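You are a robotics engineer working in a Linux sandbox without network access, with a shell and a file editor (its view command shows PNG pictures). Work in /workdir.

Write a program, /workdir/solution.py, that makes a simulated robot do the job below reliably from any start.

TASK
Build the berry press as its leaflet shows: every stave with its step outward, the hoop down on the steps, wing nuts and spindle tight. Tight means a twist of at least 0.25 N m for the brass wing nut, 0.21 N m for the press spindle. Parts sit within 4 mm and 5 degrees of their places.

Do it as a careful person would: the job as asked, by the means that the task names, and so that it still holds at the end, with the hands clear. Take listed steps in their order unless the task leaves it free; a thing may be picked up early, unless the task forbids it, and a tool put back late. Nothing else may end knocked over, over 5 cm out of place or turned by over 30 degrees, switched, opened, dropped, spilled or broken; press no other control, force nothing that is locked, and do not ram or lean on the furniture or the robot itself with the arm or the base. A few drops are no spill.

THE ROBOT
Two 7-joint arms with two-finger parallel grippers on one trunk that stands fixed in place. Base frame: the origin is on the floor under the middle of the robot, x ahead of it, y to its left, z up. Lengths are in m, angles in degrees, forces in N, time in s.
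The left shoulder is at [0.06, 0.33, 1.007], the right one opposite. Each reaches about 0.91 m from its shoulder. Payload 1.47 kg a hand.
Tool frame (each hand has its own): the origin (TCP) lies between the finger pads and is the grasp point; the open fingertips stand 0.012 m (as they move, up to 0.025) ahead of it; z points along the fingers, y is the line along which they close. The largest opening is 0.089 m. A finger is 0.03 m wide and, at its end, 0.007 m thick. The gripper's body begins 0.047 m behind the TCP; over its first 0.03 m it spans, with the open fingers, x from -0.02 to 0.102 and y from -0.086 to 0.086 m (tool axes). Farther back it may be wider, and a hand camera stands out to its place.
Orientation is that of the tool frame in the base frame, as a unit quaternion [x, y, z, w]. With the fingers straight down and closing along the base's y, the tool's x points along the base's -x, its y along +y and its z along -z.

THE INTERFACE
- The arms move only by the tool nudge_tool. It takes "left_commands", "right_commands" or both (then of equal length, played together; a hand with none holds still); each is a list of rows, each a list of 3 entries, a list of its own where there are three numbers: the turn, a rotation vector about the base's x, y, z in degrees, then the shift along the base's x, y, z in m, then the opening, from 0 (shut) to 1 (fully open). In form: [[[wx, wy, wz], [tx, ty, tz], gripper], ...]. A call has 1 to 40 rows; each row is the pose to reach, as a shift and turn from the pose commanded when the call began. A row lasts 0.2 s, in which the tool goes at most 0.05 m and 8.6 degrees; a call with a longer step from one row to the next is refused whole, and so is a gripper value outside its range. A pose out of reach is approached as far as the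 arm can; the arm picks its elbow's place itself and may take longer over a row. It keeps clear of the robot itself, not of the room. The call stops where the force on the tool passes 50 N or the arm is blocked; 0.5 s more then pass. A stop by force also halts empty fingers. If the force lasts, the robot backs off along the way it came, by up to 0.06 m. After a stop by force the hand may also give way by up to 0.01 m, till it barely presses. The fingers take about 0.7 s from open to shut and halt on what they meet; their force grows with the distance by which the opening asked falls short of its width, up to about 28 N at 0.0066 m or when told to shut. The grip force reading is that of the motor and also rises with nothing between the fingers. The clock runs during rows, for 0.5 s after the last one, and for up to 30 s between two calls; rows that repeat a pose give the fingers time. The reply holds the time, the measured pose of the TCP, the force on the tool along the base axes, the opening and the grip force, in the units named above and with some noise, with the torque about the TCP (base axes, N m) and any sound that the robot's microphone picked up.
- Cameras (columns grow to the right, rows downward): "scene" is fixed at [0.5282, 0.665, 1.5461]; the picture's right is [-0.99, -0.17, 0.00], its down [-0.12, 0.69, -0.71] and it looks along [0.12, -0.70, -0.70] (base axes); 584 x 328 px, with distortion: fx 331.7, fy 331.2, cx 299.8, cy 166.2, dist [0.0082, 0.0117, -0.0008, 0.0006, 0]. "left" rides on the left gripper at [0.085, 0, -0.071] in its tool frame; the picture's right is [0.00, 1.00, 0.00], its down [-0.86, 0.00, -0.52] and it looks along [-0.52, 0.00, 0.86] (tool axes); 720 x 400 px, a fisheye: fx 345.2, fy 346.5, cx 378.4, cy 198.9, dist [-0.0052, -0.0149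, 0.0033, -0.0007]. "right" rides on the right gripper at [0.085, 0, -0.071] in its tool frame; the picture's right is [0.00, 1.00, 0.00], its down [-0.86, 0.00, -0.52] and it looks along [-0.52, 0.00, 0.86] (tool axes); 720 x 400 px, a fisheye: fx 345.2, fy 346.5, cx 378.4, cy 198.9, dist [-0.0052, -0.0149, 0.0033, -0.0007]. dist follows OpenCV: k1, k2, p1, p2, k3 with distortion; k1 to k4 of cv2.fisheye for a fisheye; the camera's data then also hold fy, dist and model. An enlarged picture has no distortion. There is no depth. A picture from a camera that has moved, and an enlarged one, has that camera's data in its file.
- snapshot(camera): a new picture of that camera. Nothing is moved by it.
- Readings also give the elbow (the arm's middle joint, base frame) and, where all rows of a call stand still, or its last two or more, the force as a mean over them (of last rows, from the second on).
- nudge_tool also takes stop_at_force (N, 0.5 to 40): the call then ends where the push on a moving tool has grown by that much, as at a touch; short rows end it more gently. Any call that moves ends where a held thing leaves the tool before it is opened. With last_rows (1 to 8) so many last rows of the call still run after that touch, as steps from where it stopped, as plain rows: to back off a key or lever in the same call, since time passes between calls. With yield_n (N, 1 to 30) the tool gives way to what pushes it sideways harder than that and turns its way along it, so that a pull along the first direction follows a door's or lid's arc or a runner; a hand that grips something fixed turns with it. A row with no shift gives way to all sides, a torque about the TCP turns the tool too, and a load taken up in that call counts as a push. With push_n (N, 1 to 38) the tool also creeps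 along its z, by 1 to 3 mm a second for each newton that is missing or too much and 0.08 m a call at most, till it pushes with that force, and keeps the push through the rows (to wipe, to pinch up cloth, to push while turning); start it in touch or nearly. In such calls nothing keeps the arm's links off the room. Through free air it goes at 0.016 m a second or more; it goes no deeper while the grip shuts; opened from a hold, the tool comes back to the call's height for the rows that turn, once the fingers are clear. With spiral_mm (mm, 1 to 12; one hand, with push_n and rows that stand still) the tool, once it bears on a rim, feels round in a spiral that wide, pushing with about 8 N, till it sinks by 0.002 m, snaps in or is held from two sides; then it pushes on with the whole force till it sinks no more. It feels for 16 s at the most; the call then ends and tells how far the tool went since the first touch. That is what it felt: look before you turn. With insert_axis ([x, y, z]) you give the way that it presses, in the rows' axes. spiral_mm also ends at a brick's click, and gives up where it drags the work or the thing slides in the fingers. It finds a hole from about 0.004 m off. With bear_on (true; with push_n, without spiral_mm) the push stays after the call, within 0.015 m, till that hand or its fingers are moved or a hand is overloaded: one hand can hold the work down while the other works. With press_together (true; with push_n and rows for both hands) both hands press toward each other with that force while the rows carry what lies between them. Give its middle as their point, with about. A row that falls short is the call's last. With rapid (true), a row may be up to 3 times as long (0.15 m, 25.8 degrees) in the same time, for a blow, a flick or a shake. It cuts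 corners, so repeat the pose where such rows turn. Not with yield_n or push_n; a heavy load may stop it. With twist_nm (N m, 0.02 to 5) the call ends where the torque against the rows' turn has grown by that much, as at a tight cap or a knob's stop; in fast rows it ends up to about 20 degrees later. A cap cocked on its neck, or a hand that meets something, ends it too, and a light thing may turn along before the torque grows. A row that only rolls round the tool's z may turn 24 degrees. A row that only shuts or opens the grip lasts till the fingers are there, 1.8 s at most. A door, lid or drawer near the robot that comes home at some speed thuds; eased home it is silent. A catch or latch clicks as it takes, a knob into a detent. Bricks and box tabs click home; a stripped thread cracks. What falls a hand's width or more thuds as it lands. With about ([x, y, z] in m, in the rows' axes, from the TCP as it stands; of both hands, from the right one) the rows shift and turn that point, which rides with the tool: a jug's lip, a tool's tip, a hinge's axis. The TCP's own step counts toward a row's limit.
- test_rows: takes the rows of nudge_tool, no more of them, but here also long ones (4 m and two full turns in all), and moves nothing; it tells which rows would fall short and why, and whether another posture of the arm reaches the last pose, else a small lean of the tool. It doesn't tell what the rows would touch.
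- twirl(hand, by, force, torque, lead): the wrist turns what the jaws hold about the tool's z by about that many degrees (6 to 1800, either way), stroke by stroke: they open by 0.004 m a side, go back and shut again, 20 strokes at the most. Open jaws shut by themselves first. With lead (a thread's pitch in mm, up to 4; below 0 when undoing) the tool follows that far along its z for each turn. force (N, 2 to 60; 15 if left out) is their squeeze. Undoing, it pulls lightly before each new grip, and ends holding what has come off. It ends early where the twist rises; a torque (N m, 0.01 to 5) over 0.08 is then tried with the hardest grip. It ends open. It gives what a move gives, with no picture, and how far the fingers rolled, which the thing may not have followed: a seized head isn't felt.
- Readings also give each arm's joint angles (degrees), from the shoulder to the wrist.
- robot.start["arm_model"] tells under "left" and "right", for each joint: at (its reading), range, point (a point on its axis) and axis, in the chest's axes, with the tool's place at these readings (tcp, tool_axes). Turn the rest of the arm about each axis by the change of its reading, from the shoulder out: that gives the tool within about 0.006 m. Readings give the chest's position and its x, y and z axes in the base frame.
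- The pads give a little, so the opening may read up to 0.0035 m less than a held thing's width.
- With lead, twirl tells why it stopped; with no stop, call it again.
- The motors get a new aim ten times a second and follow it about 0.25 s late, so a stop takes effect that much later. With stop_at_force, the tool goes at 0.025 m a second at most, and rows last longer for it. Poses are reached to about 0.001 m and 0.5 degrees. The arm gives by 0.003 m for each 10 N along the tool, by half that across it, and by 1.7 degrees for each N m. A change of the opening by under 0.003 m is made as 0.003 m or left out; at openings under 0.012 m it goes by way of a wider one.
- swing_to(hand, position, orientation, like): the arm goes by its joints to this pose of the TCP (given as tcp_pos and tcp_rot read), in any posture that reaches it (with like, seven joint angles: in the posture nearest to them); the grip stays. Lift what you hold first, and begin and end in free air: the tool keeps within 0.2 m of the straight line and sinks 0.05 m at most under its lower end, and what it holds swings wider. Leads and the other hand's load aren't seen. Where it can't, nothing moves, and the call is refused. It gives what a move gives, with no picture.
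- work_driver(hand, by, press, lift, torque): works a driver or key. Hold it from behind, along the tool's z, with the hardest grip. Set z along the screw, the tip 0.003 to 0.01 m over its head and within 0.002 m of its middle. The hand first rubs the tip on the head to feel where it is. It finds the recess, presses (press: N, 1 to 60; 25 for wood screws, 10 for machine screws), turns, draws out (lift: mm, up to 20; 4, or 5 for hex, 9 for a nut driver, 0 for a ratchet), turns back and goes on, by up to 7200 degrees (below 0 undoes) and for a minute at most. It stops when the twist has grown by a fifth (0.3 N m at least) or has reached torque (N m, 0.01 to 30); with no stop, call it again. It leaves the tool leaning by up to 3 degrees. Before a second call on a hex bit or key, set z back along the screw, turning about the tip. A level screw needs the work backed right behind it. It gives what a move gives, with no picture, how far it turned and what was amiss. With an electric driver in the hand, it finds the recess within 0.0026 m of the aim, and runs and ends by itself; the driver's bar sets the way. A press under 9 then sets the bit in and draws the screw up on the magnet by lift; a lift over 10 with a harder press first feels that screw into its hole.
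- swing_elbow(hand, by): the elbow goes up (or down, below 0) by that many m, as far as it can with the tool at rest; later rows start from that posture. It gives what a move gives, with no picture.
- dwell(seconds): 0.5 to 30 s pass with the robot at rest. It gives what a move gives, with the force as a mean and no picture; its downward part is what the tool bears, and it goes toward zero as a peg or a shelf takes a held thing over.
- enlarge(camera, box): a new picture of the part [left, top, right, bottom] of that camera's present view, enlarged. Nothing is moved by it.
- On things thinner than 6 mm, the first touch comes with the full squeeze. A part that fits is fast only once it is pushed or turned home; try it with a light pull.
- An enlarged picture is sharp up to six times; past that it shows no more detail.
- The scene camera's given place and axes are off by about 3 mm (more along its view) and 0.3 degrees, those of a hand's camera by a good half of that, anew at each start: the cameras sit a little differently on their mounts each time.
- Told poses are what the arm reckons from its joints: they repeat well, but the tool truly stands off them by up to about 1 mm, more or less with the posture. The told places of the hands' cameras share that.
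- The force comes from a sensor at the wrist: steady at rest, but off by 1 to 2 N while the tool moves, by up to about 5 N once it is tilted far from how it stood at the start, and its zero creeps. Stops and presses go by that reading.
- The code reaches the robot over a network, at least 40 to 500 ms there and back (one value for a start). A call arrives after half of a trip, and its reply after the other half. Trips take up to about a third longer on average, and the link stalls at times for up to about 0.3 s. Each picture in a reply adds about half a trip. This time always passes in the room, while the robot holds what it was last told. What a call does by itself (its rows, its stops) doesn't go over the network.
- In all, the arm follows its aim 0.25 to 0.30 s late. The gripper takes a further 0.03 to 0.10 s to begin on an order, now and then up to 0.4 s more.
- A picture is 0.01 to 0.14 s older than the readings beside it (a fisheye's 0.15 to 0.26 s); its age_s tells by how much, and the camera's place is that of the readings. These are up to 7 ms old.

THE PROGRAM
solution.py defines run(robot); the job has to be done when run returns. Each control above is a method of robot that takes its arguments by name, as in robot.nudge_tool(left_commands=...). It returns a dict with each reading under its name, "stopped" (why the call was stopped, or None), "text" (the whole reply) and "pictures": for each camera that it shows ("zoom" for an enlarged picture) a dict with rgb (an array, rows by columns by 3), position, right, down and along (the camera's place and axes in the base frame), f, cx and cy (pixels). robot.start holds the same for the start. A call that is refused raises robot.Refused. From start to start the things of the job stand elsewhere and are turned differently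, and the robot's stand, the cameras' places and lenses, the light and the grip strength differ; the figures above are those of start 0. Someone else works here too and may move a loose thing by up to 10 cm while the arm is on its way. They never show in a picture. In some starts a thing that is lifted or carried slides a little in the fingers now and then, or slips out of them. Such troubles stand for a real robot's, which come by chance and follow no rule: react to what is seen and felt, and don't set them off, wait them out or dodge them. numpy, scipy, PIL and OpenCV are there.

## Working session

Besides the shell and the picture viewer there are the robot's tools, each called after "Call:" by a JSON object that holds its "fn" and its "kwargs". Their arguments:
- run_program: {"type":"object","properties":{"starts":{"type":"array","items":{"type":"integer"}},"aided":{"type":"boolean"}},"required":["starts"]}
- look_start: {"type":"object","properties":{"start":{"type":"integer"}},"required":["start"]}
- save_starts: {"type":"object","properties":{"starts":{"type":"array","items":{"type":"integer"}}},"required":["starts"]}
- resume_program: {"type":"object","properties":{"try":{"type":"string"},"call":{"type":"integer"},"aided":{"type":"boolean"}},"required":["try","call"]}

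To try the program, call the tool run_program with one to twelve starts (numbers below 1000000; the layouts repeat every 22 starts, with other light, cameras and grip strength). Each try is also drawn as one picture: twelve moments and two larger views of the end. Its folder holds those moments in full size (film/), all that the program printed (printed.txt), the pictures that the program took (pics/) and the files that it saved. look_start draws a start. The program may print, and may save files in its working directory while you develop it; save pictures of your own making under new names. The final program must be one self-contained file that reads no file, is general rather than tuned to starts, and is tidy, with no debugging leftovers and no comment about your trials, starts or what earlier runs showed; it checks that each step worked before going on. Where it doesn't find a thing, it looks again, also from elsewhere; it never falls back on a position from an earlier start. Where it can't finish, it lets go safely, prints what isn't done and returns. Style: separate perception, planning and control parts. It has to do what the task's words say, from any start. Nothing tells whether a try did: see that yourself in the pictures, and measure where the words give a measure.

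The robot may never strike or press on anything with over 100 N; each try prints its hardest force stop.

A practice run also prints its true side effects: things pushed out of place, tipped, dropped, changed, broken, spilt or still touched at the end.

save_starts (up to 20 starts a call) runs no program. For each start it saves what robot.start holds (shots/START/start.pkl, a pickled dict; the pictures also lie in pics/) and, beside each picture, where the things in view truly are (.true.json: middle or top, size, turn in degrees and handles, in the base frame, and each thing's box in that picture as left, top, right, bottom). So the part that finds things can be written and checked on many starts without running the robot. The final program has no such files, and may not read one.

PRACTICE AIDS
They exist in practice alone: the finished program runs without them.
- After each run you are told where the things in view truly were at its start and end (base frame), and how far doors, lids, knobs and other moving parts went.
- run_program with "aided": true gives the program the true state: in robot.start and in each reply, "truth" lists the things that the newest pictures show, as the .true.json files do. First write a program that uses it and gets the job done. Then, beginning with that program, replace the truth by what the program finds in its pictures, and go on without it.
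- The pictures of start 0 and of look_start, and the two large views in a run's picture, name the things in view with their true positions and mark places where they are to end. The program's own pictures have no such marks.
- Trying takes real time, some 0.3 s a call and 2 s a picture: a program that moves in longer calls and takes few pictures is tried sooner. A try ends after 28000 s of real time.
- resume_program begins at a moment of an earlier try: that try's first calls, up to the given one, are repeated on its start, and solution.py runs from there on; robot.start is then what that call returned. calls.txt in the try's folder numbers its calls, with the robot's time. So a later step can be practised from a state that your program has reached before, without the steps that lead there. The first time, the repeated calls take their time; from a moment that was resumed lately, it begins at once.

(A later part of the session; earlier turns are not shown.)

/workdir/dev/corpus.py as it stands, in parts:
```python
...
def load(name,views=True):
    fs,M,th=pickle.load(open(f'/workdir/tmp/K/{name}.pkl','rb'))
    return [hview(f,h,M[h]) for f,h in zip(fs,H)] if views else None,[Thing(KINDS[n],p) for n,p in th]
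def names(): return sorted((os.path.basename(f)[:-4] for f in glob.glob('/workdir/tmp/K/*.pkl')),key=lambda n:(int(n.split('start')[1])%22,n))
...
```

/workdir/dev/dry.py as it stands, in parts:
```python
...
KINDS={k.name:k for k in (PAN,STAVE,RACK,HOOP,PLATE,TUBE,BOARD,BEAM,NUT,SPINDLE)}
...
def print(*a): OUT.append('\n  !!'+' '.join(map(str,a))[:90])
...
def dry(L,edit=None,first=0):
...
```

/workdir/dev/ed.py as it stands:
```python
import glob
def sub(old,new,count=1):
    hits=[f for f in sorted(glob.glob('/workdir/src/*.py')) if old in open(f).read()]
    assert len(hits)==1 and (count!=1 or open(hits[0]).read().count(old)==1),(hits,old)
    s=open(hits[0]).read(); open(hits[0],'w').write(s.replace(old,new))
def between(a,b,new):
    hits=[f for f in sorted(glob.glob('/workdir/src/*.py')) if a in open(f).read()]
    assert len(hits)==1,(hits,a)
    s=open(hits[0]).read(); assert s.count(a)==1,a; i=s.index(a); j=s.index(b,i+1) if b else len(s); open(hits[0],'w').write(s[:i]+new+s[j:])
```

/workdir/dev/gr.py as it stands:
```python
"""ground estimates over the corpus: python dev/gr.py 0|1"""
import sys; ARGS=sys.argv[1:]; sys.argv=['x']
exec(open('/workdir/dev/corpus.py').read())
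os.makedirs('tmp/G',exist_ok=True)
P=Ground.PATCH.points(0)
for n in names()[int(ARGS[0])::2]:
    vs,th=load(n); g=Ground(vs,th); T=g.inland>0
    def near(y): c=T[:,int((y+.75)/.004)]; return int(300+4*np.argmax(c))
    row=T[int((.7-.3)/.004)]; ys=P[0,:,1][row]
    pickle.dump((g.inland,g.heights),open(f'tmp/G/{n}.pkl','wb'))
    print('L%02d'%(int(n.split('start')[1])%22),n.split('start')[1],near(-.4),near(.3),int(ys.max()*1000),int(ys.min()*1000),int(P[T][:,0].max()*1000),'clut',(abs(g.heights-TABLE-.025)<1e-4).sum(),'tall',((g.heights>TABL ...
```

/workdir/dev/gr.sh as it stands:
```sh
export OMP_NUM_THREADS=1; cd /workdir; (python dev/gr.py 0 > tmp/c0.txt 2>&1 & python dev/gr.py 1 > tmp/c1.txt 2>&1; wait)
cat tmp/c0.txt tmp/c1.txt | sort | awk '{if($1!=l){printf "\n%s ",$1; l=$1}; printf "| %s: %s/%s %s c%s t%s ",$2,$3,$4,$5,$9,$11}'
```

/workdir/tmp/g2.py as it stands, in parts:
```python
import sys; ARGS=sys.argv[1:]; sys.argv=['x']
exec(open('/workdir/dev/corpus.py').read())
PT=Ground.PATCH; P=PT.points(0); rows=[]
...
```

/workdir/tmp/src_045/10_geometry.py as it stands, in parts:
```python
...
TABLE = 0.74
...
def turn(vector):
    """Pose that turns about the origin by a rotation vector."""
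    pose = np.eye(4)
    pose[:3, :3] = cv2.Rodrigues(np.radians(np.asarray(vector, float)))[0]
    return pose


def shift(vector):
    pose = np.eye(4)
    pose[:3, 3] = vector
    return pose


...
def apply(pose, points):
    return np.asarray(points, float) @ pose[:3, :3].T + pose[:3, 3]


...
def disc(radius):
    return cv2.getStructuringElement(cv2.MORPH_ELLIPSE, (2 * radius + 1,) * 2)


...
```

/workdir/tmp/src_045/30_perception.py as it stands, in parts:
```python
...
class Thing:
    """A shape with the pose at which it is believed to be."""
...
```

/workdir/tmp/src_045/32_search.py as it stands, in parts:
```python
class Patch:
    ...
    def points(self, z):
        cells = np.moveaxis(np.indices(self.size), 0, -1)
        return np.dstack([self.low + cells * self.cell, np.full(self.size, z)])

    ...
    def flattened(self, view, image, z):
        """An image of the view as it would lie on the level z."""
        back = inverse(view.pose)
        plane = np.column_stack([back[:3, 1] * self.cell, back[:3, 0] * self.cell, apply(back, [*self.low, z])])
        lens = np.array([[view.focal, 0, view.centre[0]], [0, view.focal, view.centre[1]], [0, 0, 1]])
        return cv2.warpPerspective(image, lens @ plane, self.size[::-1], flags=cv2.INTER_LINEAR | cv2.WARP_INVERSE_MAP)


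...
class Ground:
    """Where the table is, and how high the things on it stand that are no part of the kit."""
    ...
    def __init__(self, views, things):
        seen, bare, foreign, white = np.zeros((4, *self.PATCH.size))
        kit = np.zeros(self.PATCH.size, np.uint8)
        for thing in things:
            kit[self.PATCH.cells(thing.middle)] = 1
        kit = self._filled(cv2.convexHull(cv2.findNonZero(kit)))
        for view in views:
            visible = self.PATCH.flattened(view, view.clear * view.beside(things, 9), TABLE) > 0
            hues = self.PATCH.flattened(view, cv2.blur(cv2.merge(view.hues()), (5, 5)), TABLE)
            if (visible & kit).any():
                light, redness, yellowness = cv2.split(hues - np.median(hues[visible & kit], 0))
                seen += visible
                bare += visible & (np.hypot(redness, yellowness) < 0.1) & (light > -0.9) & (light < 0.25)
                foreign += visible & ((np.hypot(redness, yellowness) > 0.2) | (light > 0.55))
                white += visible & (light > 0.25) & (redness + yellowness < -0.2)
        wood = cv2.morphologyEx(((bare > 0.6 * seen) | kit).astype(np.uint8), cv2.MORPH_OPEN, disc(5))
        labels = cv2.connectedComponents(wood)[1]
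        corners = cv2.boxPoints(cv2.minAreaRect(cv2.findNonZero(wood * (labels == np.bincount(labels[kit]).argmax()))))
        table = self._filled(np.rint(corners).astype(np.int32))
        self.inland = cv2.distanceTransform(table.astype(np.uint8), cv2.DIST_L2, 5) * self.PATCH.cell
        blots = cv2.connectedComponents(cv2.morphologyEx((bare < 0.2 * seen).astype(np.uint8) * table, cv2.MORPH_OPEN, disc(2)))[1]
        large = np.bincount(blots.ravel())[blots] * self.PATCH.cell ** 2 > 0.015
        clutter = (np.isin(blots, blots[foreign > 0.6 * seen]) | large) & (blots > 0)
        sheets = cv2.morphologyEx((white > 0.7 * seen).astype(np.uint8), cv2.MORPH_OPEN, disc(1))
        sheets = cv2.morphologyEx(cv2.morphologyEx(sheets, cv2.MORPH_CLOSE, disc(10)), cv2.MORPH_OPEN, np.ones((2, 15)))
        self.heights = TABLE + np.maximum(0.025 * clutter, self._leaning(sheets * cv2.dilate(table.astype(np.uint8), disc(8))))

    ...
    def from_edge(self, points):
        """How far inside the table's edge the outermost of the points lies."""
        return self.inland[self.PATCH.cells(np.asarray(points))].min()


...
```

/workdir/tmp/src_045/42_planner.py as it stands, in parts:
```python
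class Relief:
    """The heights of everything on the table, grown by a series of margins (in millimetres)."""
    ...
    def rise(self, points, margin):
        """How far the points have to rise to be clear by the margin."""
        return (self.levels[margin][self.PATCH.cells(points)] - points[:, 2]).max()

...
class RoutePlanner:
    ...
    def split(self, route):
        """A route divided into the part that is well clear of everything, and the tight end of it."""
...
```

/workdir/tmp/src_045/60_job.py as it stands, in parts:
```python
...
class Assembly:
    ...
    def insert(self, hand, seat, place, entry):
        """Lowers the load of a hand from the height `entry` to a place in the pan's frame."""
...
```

View /workdir/tmp/m2.png

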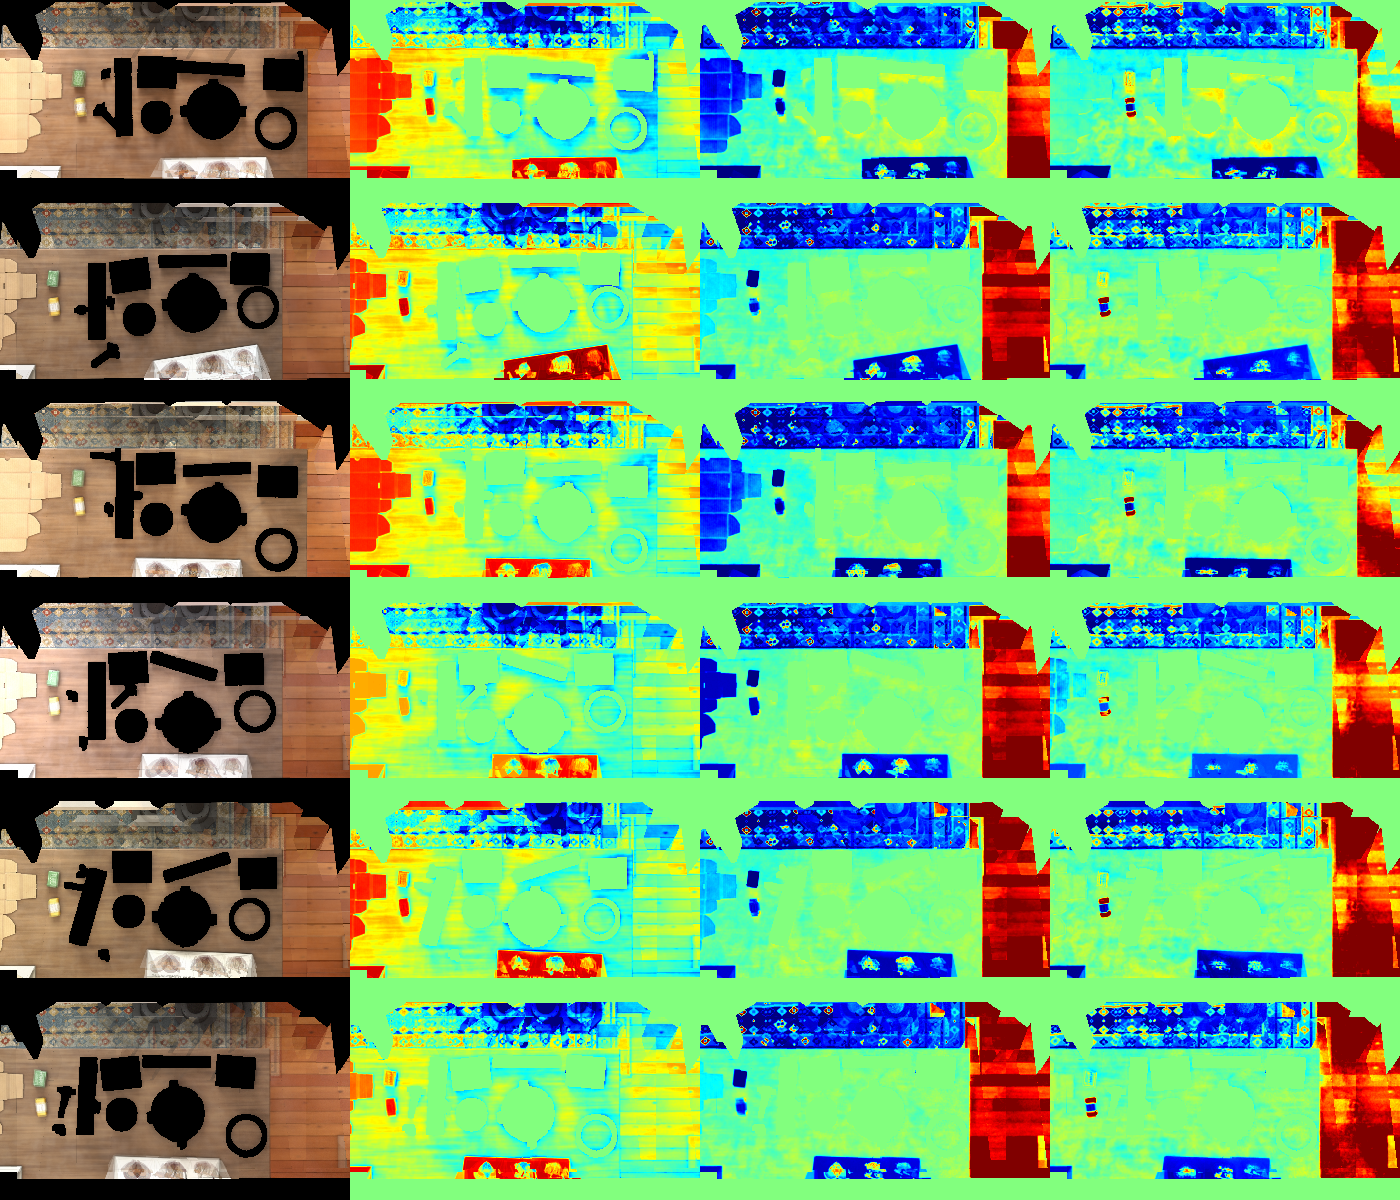

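```bash
cd /workdir && cat > tmp/e2.py <<'EOF'
import sys; sys.path.insert(0,'dev')
from ed import *
sub('''        seen, bare, foreign, white = np.zeros((4, *self.PATCH.size))''','''        seen, brown, bare, foreign, white = np.zeros((5, *self.PATCH.size))''')
sub('''                bare += visible & (np.hypot''','''                brown += visible & (np.hypot(redness, yellowness) < 0.115 + 0.1 * light.clip(0))
                bare += visible & (np.hypot''')
sub('''(light > 0.25) & (redness + yellowness < -0.2)''','''(light > 0.25) & (redness + yellowness < -0.2) & (yellowness < 0.5 * redness)''')
sub('''        wood = cv2.morphologyEx(((bare > 0.6 * seen) | kit).astype(np.uint8), cv2.MORPH_OPEN, disc(5))
''','''        wood = cv2.morphologyEx((brown >= 0.6 * seen).astype(np.uint8), cv2.MORPH_OPEN, disc(5)) * (seen > 0) | kit
''')
EOF
python tmp/e2.py; cp -r tmp/G tmp/G_old; bash dev/gr.sh
```

```text
L00 | 110: 492/492 374 c2502 t0 | 132: 492/492 374 c2483 t0 | 154: 492/492 374 c2559 t0 | 176: 484/488 378 c2534 t0 | 198: 492/492 374 c2456 t0 | 220: 492/492 374 c2601 t0 | 242: 492/492 374 c2518 t0 | 264: 492/492 374 c2556 t0 | 286: 480/480 374 c2575 t0 | 308: 492/492 374 c2520 t0 | 330: 492/492 374 c2506 t0 | 352: 492/492 374 c2567 t0 | 440: 496/492 374 c2619 t0 
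L01 | 1: 496/492 374 c2519 t0 | 111: 484/492 378 c2442 t0 | 133: 488/488 374 c2548 t0 | 177: 480/480 374 c2842 t0 | 265: 492/492 374 c2469 t0 | 287: 492/492 374 c2505 t0 | 441: 492/492 378 c2559 t0 | 89: 492/492 374 c2617 t0 
L02 | 112: 492/488 425 c3758 t0 | 134: 492/492 425 c3714 t0 | 156: 484/488 429 c3666 t0 | 266: 492/492 421 c3679 t0 | 442: 488/488 425 c3654 t0 | 90: 476/476 425 c4151 t0 
L03 | 179: 492/488 425 c3701 t0 | 267: 488/488 425 c3748 t0 | 443: 492/492 425 c3710 t0 | 91: 492/492 425 c3720 t0 
L04 | 114: 492/492 474 c4900 t0 | 180: 488/488 474 c4868 t0 | 268: 492/492 474 c4877 t0 | 4: 492/492 478 c4838 t0 | 400: 496/496 474 c4813 t0 | 444: 492/492 474 c4754 t0 
L05 | 115: 488/488 474 c4845 t0 | 137: 492/492 474 c4857 t0 | 181: 492/492 474 c4832 t0 | 269: 488/488 478 c4885 t0 | 401: 492/492 474 c4879 t0 | 445: 492/492 474 c4869 t0 
L06 | 116: 492/492 474 c4851 t0 | 138: 492/492 474 c4903 t0 | 182: 492/492 474 c4929 t0 | 270: 488/488 478 c4934 t0 | 402: 492/488 474 c4830 t0 | 446: 496/492 474 c5314 t0 
L07 | 117: 492/492 474 c4808 t0 | 183: 492/488 474 c4805 t0 | 271: 492/492 474 c4787 t0 | 403: 492/492 474 c4834 t0 | 447: 492/492 474 c4831 t0 | 7: 492/488 474 c4885 t0 
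L08 | 118: 492/492 474 c4832 t0 | 140: 492/488 474 c4863 t0 | 184: 488/488 474 c4831 t0 | 206: 492/492 478 c4856 t0 | 272: 492/492 474 c4854 t0 | 404: 488/488 474 c4794 t0 | 448: 492/492 478 c4897 t0 
L09 | 119: 488/488 374 c2541 t0 | 141: 488/488 374 c2515 t0 | 163: 492/492 374 c2568 t0 | 273: 488/488 374 c2523 t0 | 405: 492/492 374 c2529 t0 | 449: 488/488 378 c2538 t0 | 9: 488/488 374 c2569 t0 
L10 | 120: 492/492 378 c2551 t0 | 186: 496/492 374 c2335 t0 | 274: 492/488 378 c2528 t0 | 406: 492/492 374 c2464 t0 | 450: 492/488 374 c2504 t0 | 76: 492/492 382 c2498 t0 
L11 | 187: 492/492 474 c4844 t0 | 275: 492/488 474 c4797 t0 | 407: 496/492 474 c4910 t0 | 451: 492/492 474 c4894 t0 | 99: 488/488 474 c4830 t0 
L12 | 12: 492/492 425 c3668 t0 | 144: 492/488 425 c3694 t0 | 188: 488/488 425 c3771 t0 | 276: 492/492 425 c3722 t0 | 452: 492/492 425 c3810 t0 
L13 | 145: 496/492 474 c4926 t0 | 167: 492/492 474 c4898 t0 | 277: 492/492 474 c4887 t0 | 453: 492/492 474 c4884 t0 
L14 | 146: 492/492 374 c2508 t0 | 190: 488/488 374 c2513 t0 | 278: 488/488 382 c2478 t0 | 454: 488/488 382 c2471 t0 
L15 | 103: 492/492 374 c2530 t0 | 125: 492/492 374 c2565 t0 | 191: 492/488 374 c2502 t0 | 279: 488/488 378 c2556 t0 | 301: 492/492 378 c2530 t0 | 323: 492/492 378 c2559 t0 | 345: 492/492 413 c3581 t0 | 455: 480/480 374 c2642 t0 
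L16 | 104: 492/492 338 c967 t0 | 16: 492/488 334 c947 t0 | 170: 492/492 330 c857 t0 | 280: 492/492 330 c885 t0 | 302: 492/492 338 c896 t0 | 456: 488/488 326 c885 t0 
L17 | 171: 492/488 474 c5179 t0 | 193: 488/488 474 c4826 t0 | 281: 492/492 474 c4836 t0 | 457: 492/492 474 c4853 t0 
L18 | 172: 496/492 474 c4930 t0 | 282: 492/488 474 c4907 t0 
L19 | 173: 492/492 374 c2522 t0 | 19: 492/492 378 c2470 t0 | 283: 492/492 378 c2485 t0 
L20 | 108: 488/488 478 c4844 t0 | 174: 492/492 474 c4963 t0 | 284: 492/492 478 c4917 t0 | 86: 492/492 478 c4904 t0 
L21 | 175: 492/492 374 c2724 t0 | 285: 488/488 378 c2520 t0 | 307: 488/488 378 c2565 t0 
```

```bash
cd /workdir && cat > tmp/e2.py <<'EOF'
import sys; sys.path.insert(0,'dev')
from ed import *
sub('''(np.hypot(redness, yellowness) < 0.115 + 0.1 * light.clip(0))''','''(np.hypot(redness + 0.12 * light, yellowness + 0.12 * light) < 0.09)''')
EOF
python tmp/e2.py; sed -i 's/printf "| %s: %s\/%s %s c%s t%s ",$2,$3,$4,$5,$9,$11/printf "|%s/%s %s%s",$3-492,$4-492,$5,($11>0?" T"$2:"")/' dev/gr.sh; bash dev/gr.sh; cat > tmp/g3.py <<'EOF'
import pickle,glob,numpy as np,os
out=[]
for f in sorted(glob.glob('tmp/G/*.pkl')):
    a=pickle.load(open(f,'rb'))[1]; b=pickle.load(open(f.replace('/G/','/G_old/'),'rb'))[1]
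    d=((b>.78)&(a<=.77))[:,60:].sum(); e=((a>.78)&(b<=.77))[:,60:].sum()
    if d>30 or e>30: out.append((os.path.basename(f)[4:-4],int(d),int(e),int((a>.78)[:,60:].sum())))
print(out)
EOF
echo; python tmp/g3.py
```

```text
L00 | 110: 492/492 374 c2502 t0 | 132: 496/492 374 c2483 t0 | 154: 496/496 374 c2559 t0 | 176: 492/492 374 c2534 t0 | 198: 492/492 374 c2456 t0 | 220: 492/492 374 c2601 t0 | 242: 492/492 374 c2518 t0 | 264: 492/492 378 c2556 t0 | 286: 492/492 374 c2575 t0 | 308: 496/496 374 c2520 t0 | 330: 492/492 374 c2506 t0 | 352: 492/492 374 c2567 t0 | 440: 496/492 374 c2619 t0 
L01 | 1: 496/492 374 c2519 t0 | 111: 492/492 374 c2442 t0 | 133: 492/492 374 c2548 t0 | 177: 492/492 374 c2496 t0 | 265: 492/492 374 c2469 t0 | 287: 492/496 378 c2505 t0 | 441: 496/496 378 c2559 t0 | 89: 492/492 374 c2617 t0 
L02 | 112: 492/492 425 c3758 t0 | 134: 492/492 425 c3714 t0 | 156: 492/492 425 c3666 t0 | 266: 492/492 421 c3679 t0 | 442: 492/492 425 c3654 t0 | 90: 492/492 425 c3509 t0 
L03 | 179: 492/492 425 c3701 t0 | 267: 492/492 425 c3748 t0 | 443: 492/492 425 c3710 t0 | 91: 492/492 425 c3720 t0 
L04 | 114: 492/492 474 c4900 t0 | 180: 492/492 474 c4868 t0 | 268: 492/492 474 c4877 t0 | 4: 492/492 478 c4838 t0 | 400: 496/496 474 c4813 t0 | 444: 492/492 474 c4754 t0 
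L05 | 115: 492/492 474 c4845 t0 | 137: 492/492 474 c4857 t0 | 181: 492/492 474 c4832 t0 | 269: 488/488 478 c4885 t0 | 401: 492/496 478 c4879 t0 | 445: 492/492 474 c4869 t0 
L06 | 116: 492/492 474 c4851 t0 | 138: 492/492 474 c4903 t0 | 182: 492/492 474 c4929 t0 | 270: 492/492 478 c4934 t0 | 402: 492/492 474 c4830 t0 | 446: 496/492 474 c5314 t0 
L07 | 117: 492/492 474 c4808 t0 | 183: 492/492 474 c4805 t0 | 271: 492/492 474 c4787 t0 | 403: 492/492 474 c4834 t0 | 447: 492/492 474 c4831 t0 | 7: 492/492 474 c4885 t0 
L08 | 118: 492/492 474 c4832 t0 | 140: 492/492 474 c4863 t0 | 184: 492/492 474 c4831 t0 | 206: 492/492 474 c4856 t0 | 272: 496/496 474 c4852 t0 | 404: 492/492 474 c4794 t0 | 448: 492/492 478 c4897 t0 
L09 | 119: 492/492 374 c2541 t0 | 141: 492/492 374 c2515 t0 | 163: 492/492 374 c2568 t0 | 273: 492/492 374 c2523 t0 | 405: 492/492 374 c2529 t0 | 449: 492/492 374 c2538 t0 | 9: 492/492 374 c2569 t0 
L10 | 120: 496/496 378 c2551 t0 | 186: 496/492 374 c2335 t0 | 274: 496/496 374 c2528 t0 | 406: 496/492 374 c2464 t0 | 450: 492/492 374 c2504 t0 | 76: 492/492 374 c2498 t0 
L11 | 187: 492/492 474 c4844 t0 | 275: 492/488 474 c4797 t0 | 407: 496/492 474 c4910 t0 | 451: 492/492 474 c4894 t0 | 99: 492/492 474 c4830 t0 
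L12 | 12: 492/492 425 c3668 t0 | 144: 492/492 425 c3694 t0 | 188: 492/492 425 c3771 t0 | 276: 492/492 425 c3722 t0 | 452: 492/492 425 c3810 t0 
L13 | 145: 496/496 474 c4926 t0 | 167: 492/492 474 c4898 t0 | 277: 492/492 474 c4887 t0 | 453: 492/492 474 c4884 t0 
L14 | 146: 492/492 374 c2508 t0 | 190: 492/492 374 c2513 t0 | 278: 492/492 374 c2478 t0 | 454: 492/492 374 c2471 t0 
L15 | 103: 492/492 374 c2530 t0 | 125: 492/492 374 c2565 t0 | 191: 496/492 374 c2502 t0 | 279: 496/496 374 c2556 t0 | 301: 492/492 378 c2530 t0 | 323: 492/492 378 c2559 t0 | 345: 496/496 378 c2513 t0 | 455: 492/492 374 c2642 t0 
L16 | 104: 492/496 330 c967 t0 | 16: 492/492 326 c947 t0 | 170: 492/492 326 c857 t0 | 280: 492/492 326 c885 t0 | 302: 496/496 326 c896 t0 | 456: 492/492 326 c885 t0 
L17 | 171: 496/492 474 c5179 t0 | 193: 492/492 474 c4826 t0 | 281: 492/496 474 c4836 t0 | 457: 492/492 474 c4853 t0 
L18 | 172: 496/492 474 c4930 t0 | 282: 492/492 474 c4908 t0 
L19 | 173: 492/492 374 c2522 t0 | 19: 492/496 374 c2470 t0 | 283: 492/492 374 c2485 t0 
L20 | 108: 492/492 478 c4844 t0 | 174: 496/496 474 c4963 t0 | 284: 496/496 478 c4917 t0 | 86: 492/492 478 c4904 t0 
L21 | 175: 492/492 374 c2724 t0 | 285: 492/492 378 c2520 t0 | 307: 492/492 378 c2565 t0 
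[]sed: -e expression #1, char 68: unknown option to 's'
```

```bash
cd /workdir && cat > tmp/g4.py <<'EOF'
import sys; ARGS=sys.argv[1:]; sys.argv=['x']
exec(open('/workdir/dev/corpus.py').read())
PT=Ground.PATCH; P=PT.points(0); R=[]
by={}
for n in names(): by.setdefault(int(n.split('start')[1])%22,[]).append((n,pickle.load(open(f'tmp/G/{n}.pkl','rb'))[1]>TABLE+.01))
for L,v in by.items():
    m=np.mean([h for _,h in v],0)>.5
    for n,h in v: R.append((int((h&~(cv2.dilate(m.astype(np.uint8),disc(2))>0))[:150].sum()),int((~h&(cv2.erode(m.astype(np.uint8),disc(1))>0))[:150].sum()),n))
A=sorted(R,reverse=True)[:6]; B=sorted(R,key=lambda r:-r[1])[:3]; print(A,B); ims=[]
for _,_,n in A+B:
    vs,th=load(n); h=pickle.load(open(f'tmp/G/{n}.pkl','rb'))[1]
    W=[PT.flattened(v,v.clear,TABLE)[...,None].astype(float) for v in vs]
    c=(sum(w*PT.flattened(v,v.rgb,TABLE) for v,w in zip(vs,W))/(sum(W)+1e-6)).astype(np.uint8)[...,::-1].copy()
    c=cv2.resize(c[30:190,:230],None,fx=2,fy=2); m=cv2.resize((h>TABLE+.01).astype(np.uint8)[30:190,:230],None,fx=2,fy=2)
    cv2.drawContours(c,cv2.findContours(m,cv2.RETR_LIST,1)[0],-1,(255,0,0),1); cv2.putText(c,n,(5,15),0,.5,(0,255,255)); ims.append(c)
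cv2.imwrite('tmp/m2.png',np.vstack([np.hstack(ims[k:k+3]) for k in (0,3,6)]))
EOF
python tmp/g4.py
```

```text
[(300, 1, '046_start446'), (137, 0, '031_start171'), (18, 0, '027_start89'), (15, 2, '046_start455'), (14, 5, '045_start440'), (0, 131, '027_start90')] [(0, 131, '027_start90'), (0, 32, '032_start186'), (0, 20, '030_start144')]
```

View /workdir/tmp/m2.png

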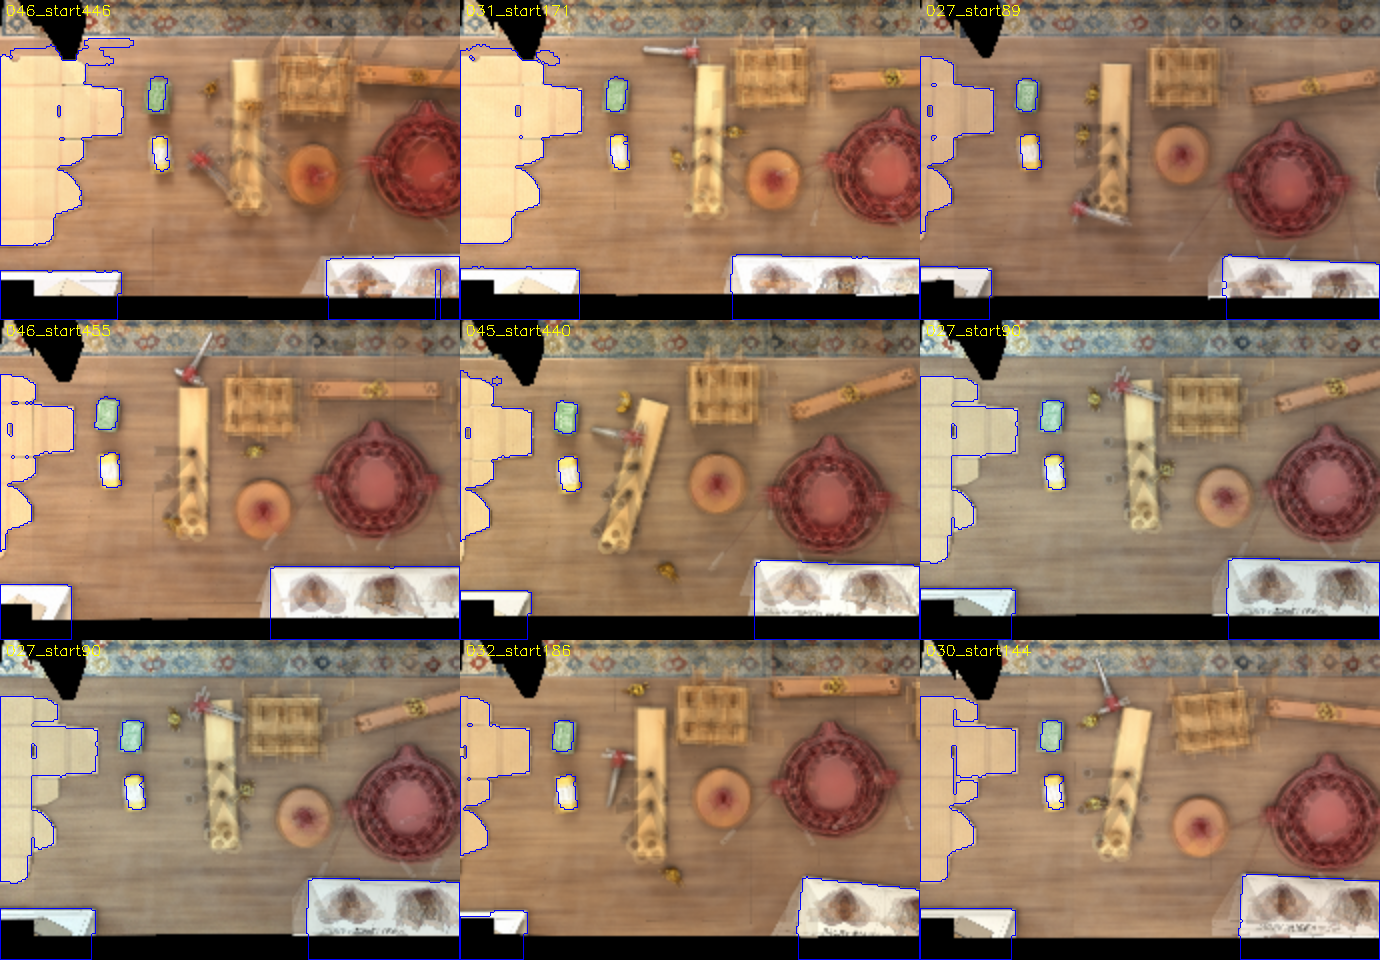

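```bash
cd /workdir && cat > tmp/e2.py <<'EOF'
import sys; sys.path.insert(0,'dev')
from ed import *
sub('''        blots = cv2.connectedComponents(''','''        bare = np.where(cv2.dilate(kit.astype(np.uint8), disc(12)), np.maximum(brown, bare), bare)
        blots = cv2.connectedComponents(''')
EOF
python tmp/e2.py; cat > dev/gr.sh <<'EOF'
export OMP_NUM_THREADS=1; cd /workdir; (python dev/gr.py 0 > tmp/c0.txt 2>&1 & python dev/gr.py 1 > tmp/c1.txt 2>&1; wait)
cat tmp/c0.txt tmp/c1.txt | sort | awk '$3<488||$3>496||$4<488||$4>496||$11>0||NF!=11'; cat tmp/c0.txt tmp/c1.txt | wc -l
EOF
bash dev/gr.sh; python tmp/g4.py
cat > dev/mix.py <<'EOF'
"""planner-only runs on layouts mixed from the known ones: python dev/mix.py SEED..."""
import sys; ARGS=sys.argv[1:]; sys.argv=['x']
exec(open('/workdir/dev/dry.py').read())
OFF={}
LAY={L:pickle.load(open(f'/workdir/tmp/W_{L:02d}.pkl','rb')) for L in range(22)}
for L,(th,inl,h) in LAY.items(): OFF[L]=round((-.75+.004*np.nonzero(inl[100]>0)[0].max()-.374)/.05)*.05
def groups(L):
    G={}
    for n,p in LAY[L][0]:
        p=shift(-Y*OFF[L])@p
        k=('L' if p[1,3]>0 else 'R') if n in('stave','rack') else n if n in('pan','hoop','plate','beam') else 'small'
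        G.setdefault(k,[]).append((n,p))
    return G
def mixed(seed):
    rng=np.random.default_rng(seed); base=rng.integers(22); _,inl,h=LAY[base]; g=Ground.__new__(Ground); g.inland,g.heights=inl,h
    for _ in range(100):
        T=[]
        for k in('pan','small','L','R','beam','hoop','plate'):
            for _ in range(40):
                grp=groups(rng.integers(22))[k]; c=next((p for n,p in grp if n in('rack','board')),grp[0][1])[:3,3]
                d=shift(c+[*rng.normal(0,.008,2),0]+Y*OFF[base])@turn(Z*rng.normal(0,3))@shift(-c)
                new=[Thing(KINDS[n],d@p) for n,p in grp]; Rl=Relief(g,T)
                if all(Rl.rise(apply(t.pose,t.shape.skin[::5])*[1,1,0]+Z*(TABLE+.004),3)<0 and g.from_edge(t.middle)>.012 for t in new): T+=new; break
            else: break
        else: return [(t.kind.name,t.pose) for t in T],inl,h
if ARGS:
    for s in map(int,ARGS):
        if not os.path.exists(f'/workdir/tmp/W_{s}.pkl'): pickle.dump(mixed(s),open(f'/workdir/tmp/W_{s}.pkl','wb'))
        dry(s)
EOF
export OMP_NUM_THREADS=1; (python dev/mix.py $(seq 1000 2 1078) > tmp/mix_a.txt 2>&1 &) ; (python dev/mix.py $(seq 1001 2 1079) > tmp/mix_b.txt 2>&1 &); sleep 240; cut -c1-250 tmp/mix_a.txt tmp/mix_b.txt
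```

```text
123
[(300, 1, '046_start446'), (137, 0, '031_start171'), (18, 0, '027_start89'), (15, 2, '046_start455'), (14, 5, '045_start440'), (0, 131, '027_start90')] [(0, 131, '027_start90'), (0, 32, '032_start186'), (0, 20, '030_start144')]
L1000 35s pan(599, 50, -62) rod654 pan:R4.5/30>30/r20,20 sta:L4.2/7>8/r5,5 sta:L4.8/0>0/r5,3 pla:R5.5/23>22/r20,3 F-spi:R10.9/29>45/r12,20/w25 spi:R5.7/18>67/r20,8/w13
L1002 47s pan(602, 59, -55) rod674 pan:R4.9/30>30/r20,20 sta:L4.3/7>8/r5,5 pla:R5.3/23>22/r20,3 win:R4.7/23>22/r20,5 F-win:R7.5/0>0/r20,20/w4 win:R5.3/8>7/r3,5 spi:R6.0/11>75/r20,8/w13
L1004 32s pan(599, -59, -50) rod637 pan:R3.0/15>15/r20,20 sta:L5.0/7>8/r5,3 sta:R4.7/0>0/r8,3 win:R4.2/15>15/r5,5 spi:R4.3/11>67/r20,8/w13
L1006 31s pan(605, 62, -61) rod667 pan:R2.9/15>15/r20,12 sta:L5.2/7>8/r5,5 sta:L5.8/0>0/r5,2 pla:R4.1/15>15/r20,3 win:R4.1/7>7/r5,5 spi:R5.9/26>60/r20,5/w13
L1008 34s pan(601, 37, -59) rod657 pan:R5.4/30>30/r20,5 sta:L5.1/15>15/r5,5 sta:R5.3/0>0/r5,3 spi:R6.2/11>75/r12,8/w13
L1010 36s pan(598, -34, -51) rod643 pan:R3.0/15>15/r20,20 sta:L4.8/7>8/r5,3 sta:R5.3/8>8/r5,3 win:R4.8/0>0/r3,5 F-spi:R13.0/45>45/r5,20/w25 spi:R5.8/18>67/r12,8/w13
L1001 30s pan(602, -36, -53) rod641 pan:R3.1/15>15/r20,12 sta:L4.2/7>8/r5,5 sta:R5.2/8>8/r3,2 win:R4.6/8>7/r5,5 spi:R7.6/3>82/r8,8/w13
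L1003 31s pan(609, 68, -64) rod666 pan:R3.4/15>15/r20,20 sta:L5.1/7>8/r3,2 sta:L4.8/0>0/r5,3 pla:R4.2/15>15/r20,5 spi:R6.0/11>75/r20,8/w13
L1005 29s pan(646, -24, -64) rod667 pan:R3.1/15>15/r20,20 sta:L4.4/7>7/r5,5 sta:L4.6/15>15/r20,3 sta:R5.5/0>0/r5,3 win:R4.4/8>8/r3,5 spi:R9.1/4>90/r5,5/w13
L1007 37s pan(598, -46, -52) rod637 pan:R2.9/15>15/r20,20 sta:L4.9/8>7/r5,5 sta:R4.5/7>7/r5,5 win:R5.2/0>0/r5,5 F-spi:R13.1/45>45/r8,20/w25 spi:R5.6/18>67/r20,8/w13
L1009 28s pan(604, -90, -52) rod631 pan:R3.1/15>15/r20,12 sta:L4.2/7>7/r5,5 sta:R5.2/8>7/r5,3 pla:R4.2/15>15/r20,3 win:R4.8/22>23/r12,5 spi:R6.5/12>75/r20,8/w13
L1011 33s pan(605, 60, -56) rod675 pan:R5.0/30>30/r20,20 sta:L4.9/8>7/r5,3 sta:R5.5/0>0/r5,3 spi:R5.6/25>67/r20,8/w13
L1013 31s pan(598, 9, -54) rod651 pan:R3.4/15>15/r20,20 sta:L4.3/8>7/r5,5 sta:R4.7/0>0/r8,3 win:R5.6/0>0/r3,5 spi:R6.9/26>60/r5,5/w13
```

```bash
cd /workdir && ./build.sh && cat > dev/unused.py <<'EOF'
import ast,re,collections
s=open('/workdir/solution.py').read(); t=ast.parse(s); words=collections.Counter(re.findall(r'\w+',s))
for n in ast.walk(t):
    names=[]
    if isinstance(n,(ast.FunctionDef,ast.ClassDef)): names=[n.name]
    if isinstance(n,(ast.Import,ast.ImportFrom)): names=[(a.asname or a.name) for a in n.names]
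    if isinstance(n,ast.Name) and isinstance(n.ctx,ast.Store): names=[n.id]
    if isinstance(n,ast.Attribute) and isinstance(n.ctx,ast.Store): names=[n.attr]
    for x in names:
        if words[x]<2 and not x.startswith('_'): print('unused',x,n.lineno)
    if isinstance(n,ast.FunctionDef):
        loads={m.id for m in ast.walk(n) if isinstance(m,ast.Name) and isinstance(m.ctx,ast.Load)}|{m.target.id for m in ast.walk(n) if isinstance(m,ast.AugAssign) and isinstance(m.target,ast.Name)}
        for x in {m.id for m in ast.walk(n) if isinstance(m,ast.Name) and isinstance(m.ctx,ast.Store)}|{a.arg for a in n.args.args}:
            if x not in loads and x not in('_','self'): print('unused local',x,n.name)
print('long',[k+1 for k,l in enumerate(s.split('\n')) if len(l)>140])
EOF
python dev/unused.py; sed -n 1,26p src/10_geometry.py; sed -n 24,215p src/32_search.py
```

```text
2424 solution.py
long []
"""Builds the berry press as its leaflet shows.

The file has five parts: geometry and the shapes of the kit, perception, planning, control, and the job itself.
Lengths are in metres and angles in degrees; a pose is a 4 x 4 matrix.
"""
import collections
import contextlib
import copy
import functools
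import itertools

import cv2
import numpy as np
from scipy.spatial import ConvexHull
from scipy.spatial.transform import Rotation

# ======================================================================================================================
# Geometry
# ======================================================================================================================

X, Y, Z = np.eye(3)
MM = 0.001
TABLE = 0.74
norm = np.linalg.norm


class Search:
    """Finds parts in a patch by sliding their level edges and their colours over the views, each at its own height."""

    DIRECTIONS = 8
    LAYER = 3 * MM
    BORDER = 76

    def __init__(self, views, low, high, ground=None):
        self.views, self.patch = views, Patch(np.maximum(low[:2], WORK_AREA[0]), high, MM)
        self.on_table = ground.inland[ground.PATCH.cells(self.patch.points(0)[::2, ::2])] > 0 if ground else True
        self.layers = {}

    def _mean(self, measure, level):
        """A measure of the views, averaged over those that show each spot of a level, in cells of 2 mm."""
        total, count = 0, 0.3
        for view in self.views:
            flatten = functools.partial(self.patch.flattened, view, z=TABLE + level * self.LAYER)
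            seen = cv2.erode(flatten(view.clear), None, iterations=2)[::2, ::2]
            total += np.array([cv2.dilate(image, None)[::2, ::2] * seen for image in measure(view, flatten)])
            count += seen.astype(np.float32)
        return np.pad(total / count, ((0, 0), (self.BORDER,) * 2, (self.BORDER,) * 2))

    def _edges(self, level):
        def directed(view, flatten):
            tone = flatten(view.tone)
            dx, dy = (cv2.Sobel(tone, cv2.CV_32F, *order, scale=1 / 8) for order in ((0, 1), (1, 0)))
            doubled = [cv2.transform(product, np.ones((1, 3))) for product in (dx * dx - dy * dy, 2 * dx * dy)]
            power = cv2.magnitude(*doubled)
            direction = np.rint(cv2.phase(*doubled) * self.DIRECTIONS / (2 * np.pi)).astype(np.uint8) % self.DIRECTIONS
            strength = power / (power + 0.04 ** 2)
            return [strength * (direction == k) for k in range(self.DIRECTIONS)]

        if level not in self.layers:
            edges = self._mean(directed, level)
            edges = np.maximum(edges, 0.7 * np.maximum(np.roll(edges, 1, 0), np.roll(edges, -1, 0)))
            self.layers[level] = np.rint(100 * edges - 60 * edges.mean(0)).astype(np.int8)
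        return self.layers[level]

    def _colour(self, colour, level):
        return self._mean(lambda view, flatten: [flatten(view.colours[colour]).astype(np.float32)], level)[0].astype(np.int8)

    def _levels(self, points, coarseness=1):
        return np.rint((points[:, 2] - TABLE) / self.LAYER / coarseness).astype(int) * coarseness

    def _slide(self, images, points, yaw):
        rows, columns = np.array(self.patch.size) // 2
        total = np.zeros((rows, columns), np.int16)
        for image, (row, column, _) in zip(images, np.rint(apply(turn(Z * yaw), points) / (2 * MM)).astype(int) + self.BORDER):
            total += image[row:row + rows, column:column + columns]
        return total / np.float32(100 * len(points))

    def guesses(self, kind, rest, count):
        """The likeliest poses, with scores, of a part that rests in the given way."""
        shape = kind.shape
        index = shape.outline(apply(inverse(rest), [0.003, 0.002, 3]))
        index = index[np.abs(shape.tangents[index] @ rest[2, :3]) < 0.7]
        index = np.random.default_rng(0).permutation(index)[:90]
        points, normals = apply(rest, shape.points[index]), heading(rest[:3, :3] @ shape.tangents[index].T) + 90
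        edges = [self._edges(level) for level in self._levels(points)]
        colour_layer = functools.cache(self._colour)
        paint = [([colour_layer(colour, level) for level in self._levels(apply(rest, dots), 2)], apply(rest, dots))
                 for colour, dots in kind.paint_at(rest)]
        period = kind.period if abs(rest[2, 2]) > 0.99 else 360
        best, best_yaw = np.zeros((2, *np.array(self.patch.size) // 2), np.float32)
        for yaw in np.linspace(0, period, int(np.radians(period) * norm(points[:, :2], axis=1).max() / (5 * MM)) + 1, endpoint=False):
            directions = np.rint((normals + yaw) * self.DIRECTIONS / 180).astype(int) % self.DIRECTIONS
            score = self._slide([layer[direction] for layer, direction in zip(edges, directions)], points, yaw)
            for images, dots in paint:
                score *= self._slide(images, dots, yaw)
            best_yaw[score > best] = yaw
            best = np.maximum(best, score)
        peaks = np.argwhere((best == cv2.dilate(best, np.ones((7, 7)))) & (best > 0.03) & self.on_table)
        peaks = peaks[np.argsort(-best[tuple(peaks.T)])[:count]]
        return [(best[tuple(peak)], shift([*self.patch.low + 2 * MM * peak, 0]) @ turn(Z * best_yaw[tuple(peak)]) @ rest) for peak in peaks]

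    def find(self, kind, others, count=1, rests=None, heights=(0,)):
        """Up to `count` parts of a kind that are none of the other things, the surest first."""
        guesses = [guess for rest in rests or kind.rests for height in heights
                   for guess in self.guesses(kind, lifted(rest, height), count + 5)]
        things = []
        for _, pose in sorted(guesses, key=lambda guess: -guess[0]):
            thing = Thing(kind, pose)
            rivals = sum(norm((thing.middle - other.middle)[:2]) < 20 * MM for other in things)
            if len(things) < 4 * count + 12 and rivals < 4 and can_lie(thing, others):
                things.append(thing)
        for thing in things:
            lean = 0.1 if thing.pose[2, 2] > 0.999 else 8
            fit_pose(thing, self.views, others, slack=(5, 5, 4, lean, lean, 8), finest=0.5 * MM)
            if lean > 1 or floats(thing, others):
                settle(thing, self.views, others)
            thing.likeness = likeness(thing, self.views, others) * novelty(thing, self.views, others)
        found = distinct(things)
        for seed in range(2 * (not rests and kind in SMALL_PARTS)):
            if sum(thing.likeness > SURE for thing in found) < count:
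                found = distinct(thing if thing.likeness > SURE else tumbled(thing, self.views, others, seed)
                                 for thing in found[:count + 4])
        return [thing for thing in found if thing.likeness > LEAST_LIKENESS][:count]


LEAST_LIKENESS, SURE = 0.33, 0.55
LEAST_AGREEMENT = 0.5
WORK_AREA = (0.44, -0.6), (1.0, 0.52)


def surest_first(things):
    return sorted(things, key=lambda thing: -thing.likeness)


def distinct(things):
    """The things, the surest first, without those that overlap a surer one."""
    kept = []
    for thing in surest_first(things):
        if not overlaps(thing, kept):
            kept.append(thing)
    return kept


def overlaps(thing, others):
    """Whether a good part of the thing would lie inside the others."""
    points = apply(thing.pose, np.vstack([dots for _, dots in thing.kind.paint]))
    return any((other.shape.distance(apply(inverse(other.pose), points)) < 0).mean() > 0.3
               or other.kind is thing.kind and norm((other.middle - thing.middle)[:2]) < 14 * MM
               for other in others if other is not thing)


def can_lie(thing, others):
    """Whether a thing would be neither inside the table or the others nor up in the air."""
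    return sunk(thing, []) < 8 * MM and not overlaps(thing, others) and not floats(thing, others, 11 * MM)


def share_shown(thing, view, others, discount=0.0):
    """How much of a thing's outline a view would show; what it would show against the other things is discounted."""
    rays = apply(thing.pose, thing.shape.points[view.edges_of(thing, others)]) - view.eye
    backed = view.hidden(view.eye + rays * (TABLE - view.eye[2]) / rays[:, 2:], others).sum() if discount else 0
    return (len(rays) - discount * backed) / max(1, len(thing.shape.outline(apply(inverse(thing.pose), view.eye))))


def novelty(thing, views, others):
    """From 1 for a thing that has its edges to itself in the views, to 0 for one that borrows them from the other things."""
    borrowed = [[False]]
    for view in views:
        pixels, along = view.trace(thing, view.edges_of(thing, others))
        borrowed.append(np.zeros(len(pixels), bool))
        for other in view.things_toward([thing.middle], others, thing.shape.radius):
            known, known_along = view.trace(other, view.edges_of(other, []))
            apart_by = known - pixels[:, None]
            across = np.abs((apart_by * along[:, None, ::-1] * [1, -1]).sum(2))
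            borrowed[-1] |= ((across < 2) & (norm(apart_by, axis=2) < 4) & (np.abs(along @ known_along.T) > 0.95)).any(1)
    return ramp(np.concatenate(borrowed).mean(), 0.9, 0.2)


def likeness(thing, views, others):
    """How well the views bear out both the edges and the colours of a thing, from 0 to 1; what is mostly hidden counts for less."""
    others = [other for other in others if other is not thing]
    shares = []
    for colour, points in thing.kind.paint_at(thing.pose):
        points, samples = apply(thing.pose, points), [[0]]
        for view in views:
            pixels = view.project(points)
            pixels = np.rint(pixels[view.covers(pixels) & ~view.hidden(points, [*others, *view.fingers])]).astype(int)
            samples.append(view.colours[colour][pixels[:, 1], pixels[:, 0]])
        shares.append(np.concatenate(samples).mean())
    shown = sum(share_shown(thing, view, others, 0.5) for view in views)
    return agreement(thing, views, others, 0.7 * MM) * min(1, min(shares) / 80) * ramp(shown, 0.2, 1)


def tumbled(thing, views, others, seed):
    """The best fit for a thing that may lean on something in any attitude; its colours narrow the attitudes down."""
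    def colouring(attitudes, middles):
        shares = 1
        for (colour, dots), view in itertools.product(thing.kind.paint, views):
            points = (dots - thing.shape.middle) @ attitudes.transpose(0, 2, 1) + middles[:, None]
            shares *= 1 + sample_image(view.colours[colour], view.project(points)).mean(1) / 100
        return shares

    views = [view for view in views if view.covers(view.project(thing.middle))]
    chance, poses = np.random.default_rng(seed), []
    for attitude in Rotation.from_quat(chance.normal(size=(150, 4))).as_matrix():
        middle = thing.middle
        for spread in (1, 0.5, 0.25, 0.15):
            attitudes = Rotation.from_rotvec(chance.normal(0, 20 * spread, (150, 3)), degrees=True).as_matrix() @ attitude
            middles = middle + chance.normal(0, 5 * MM * spread, (150, 3))
            k = np.argmax(colouring(attitudes, middles))
            attitude, middle = attitudes[k], middles[k]
        poses.append(frame(middle - attitude @ thing.shape.middle, attitude[:, 1], attitude[:, 2]))
    trials = [thing.at(thing.pose) for _ in range(3)]
    for k, trial in enumerate(trials):
        best_fit(trial, poses[k::3], views, others, (5, 5, 5, 15, 15, 15))
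        trial.likeness = likeness(trial, views, others) * novelty(trial, views, others)
    return surest_first([thing, *(trial for trial in trials if can_lie(trial, others))])[0]
```

```bash
cd /workdir && while pgrep -f dev/mix.py >/dev/null; do sleep 5; [ $(cat tmp/mix_?.txt | grep -c '^L') -ge 80 ] && break; done; cat tmp/mix_?.txt | grep -c '^L'; grep -h -B1 -e '!!' -e Error -e UNREACH -e swing tmp/mix_?.txt | cut -c1-330
```

```text
Still running in the background as job /tmp/bash_jobs.1000/72a0e0b28209 (pid 18030).
```

```bash
cd /workdir; cat tmp/mix_?.txt | grep -c '^L'; grep -h -B1 -e '!!' -e Error -e UNREACH -e swing tmp/mix_?.txt | cut -c1-330
```

```text
78
```

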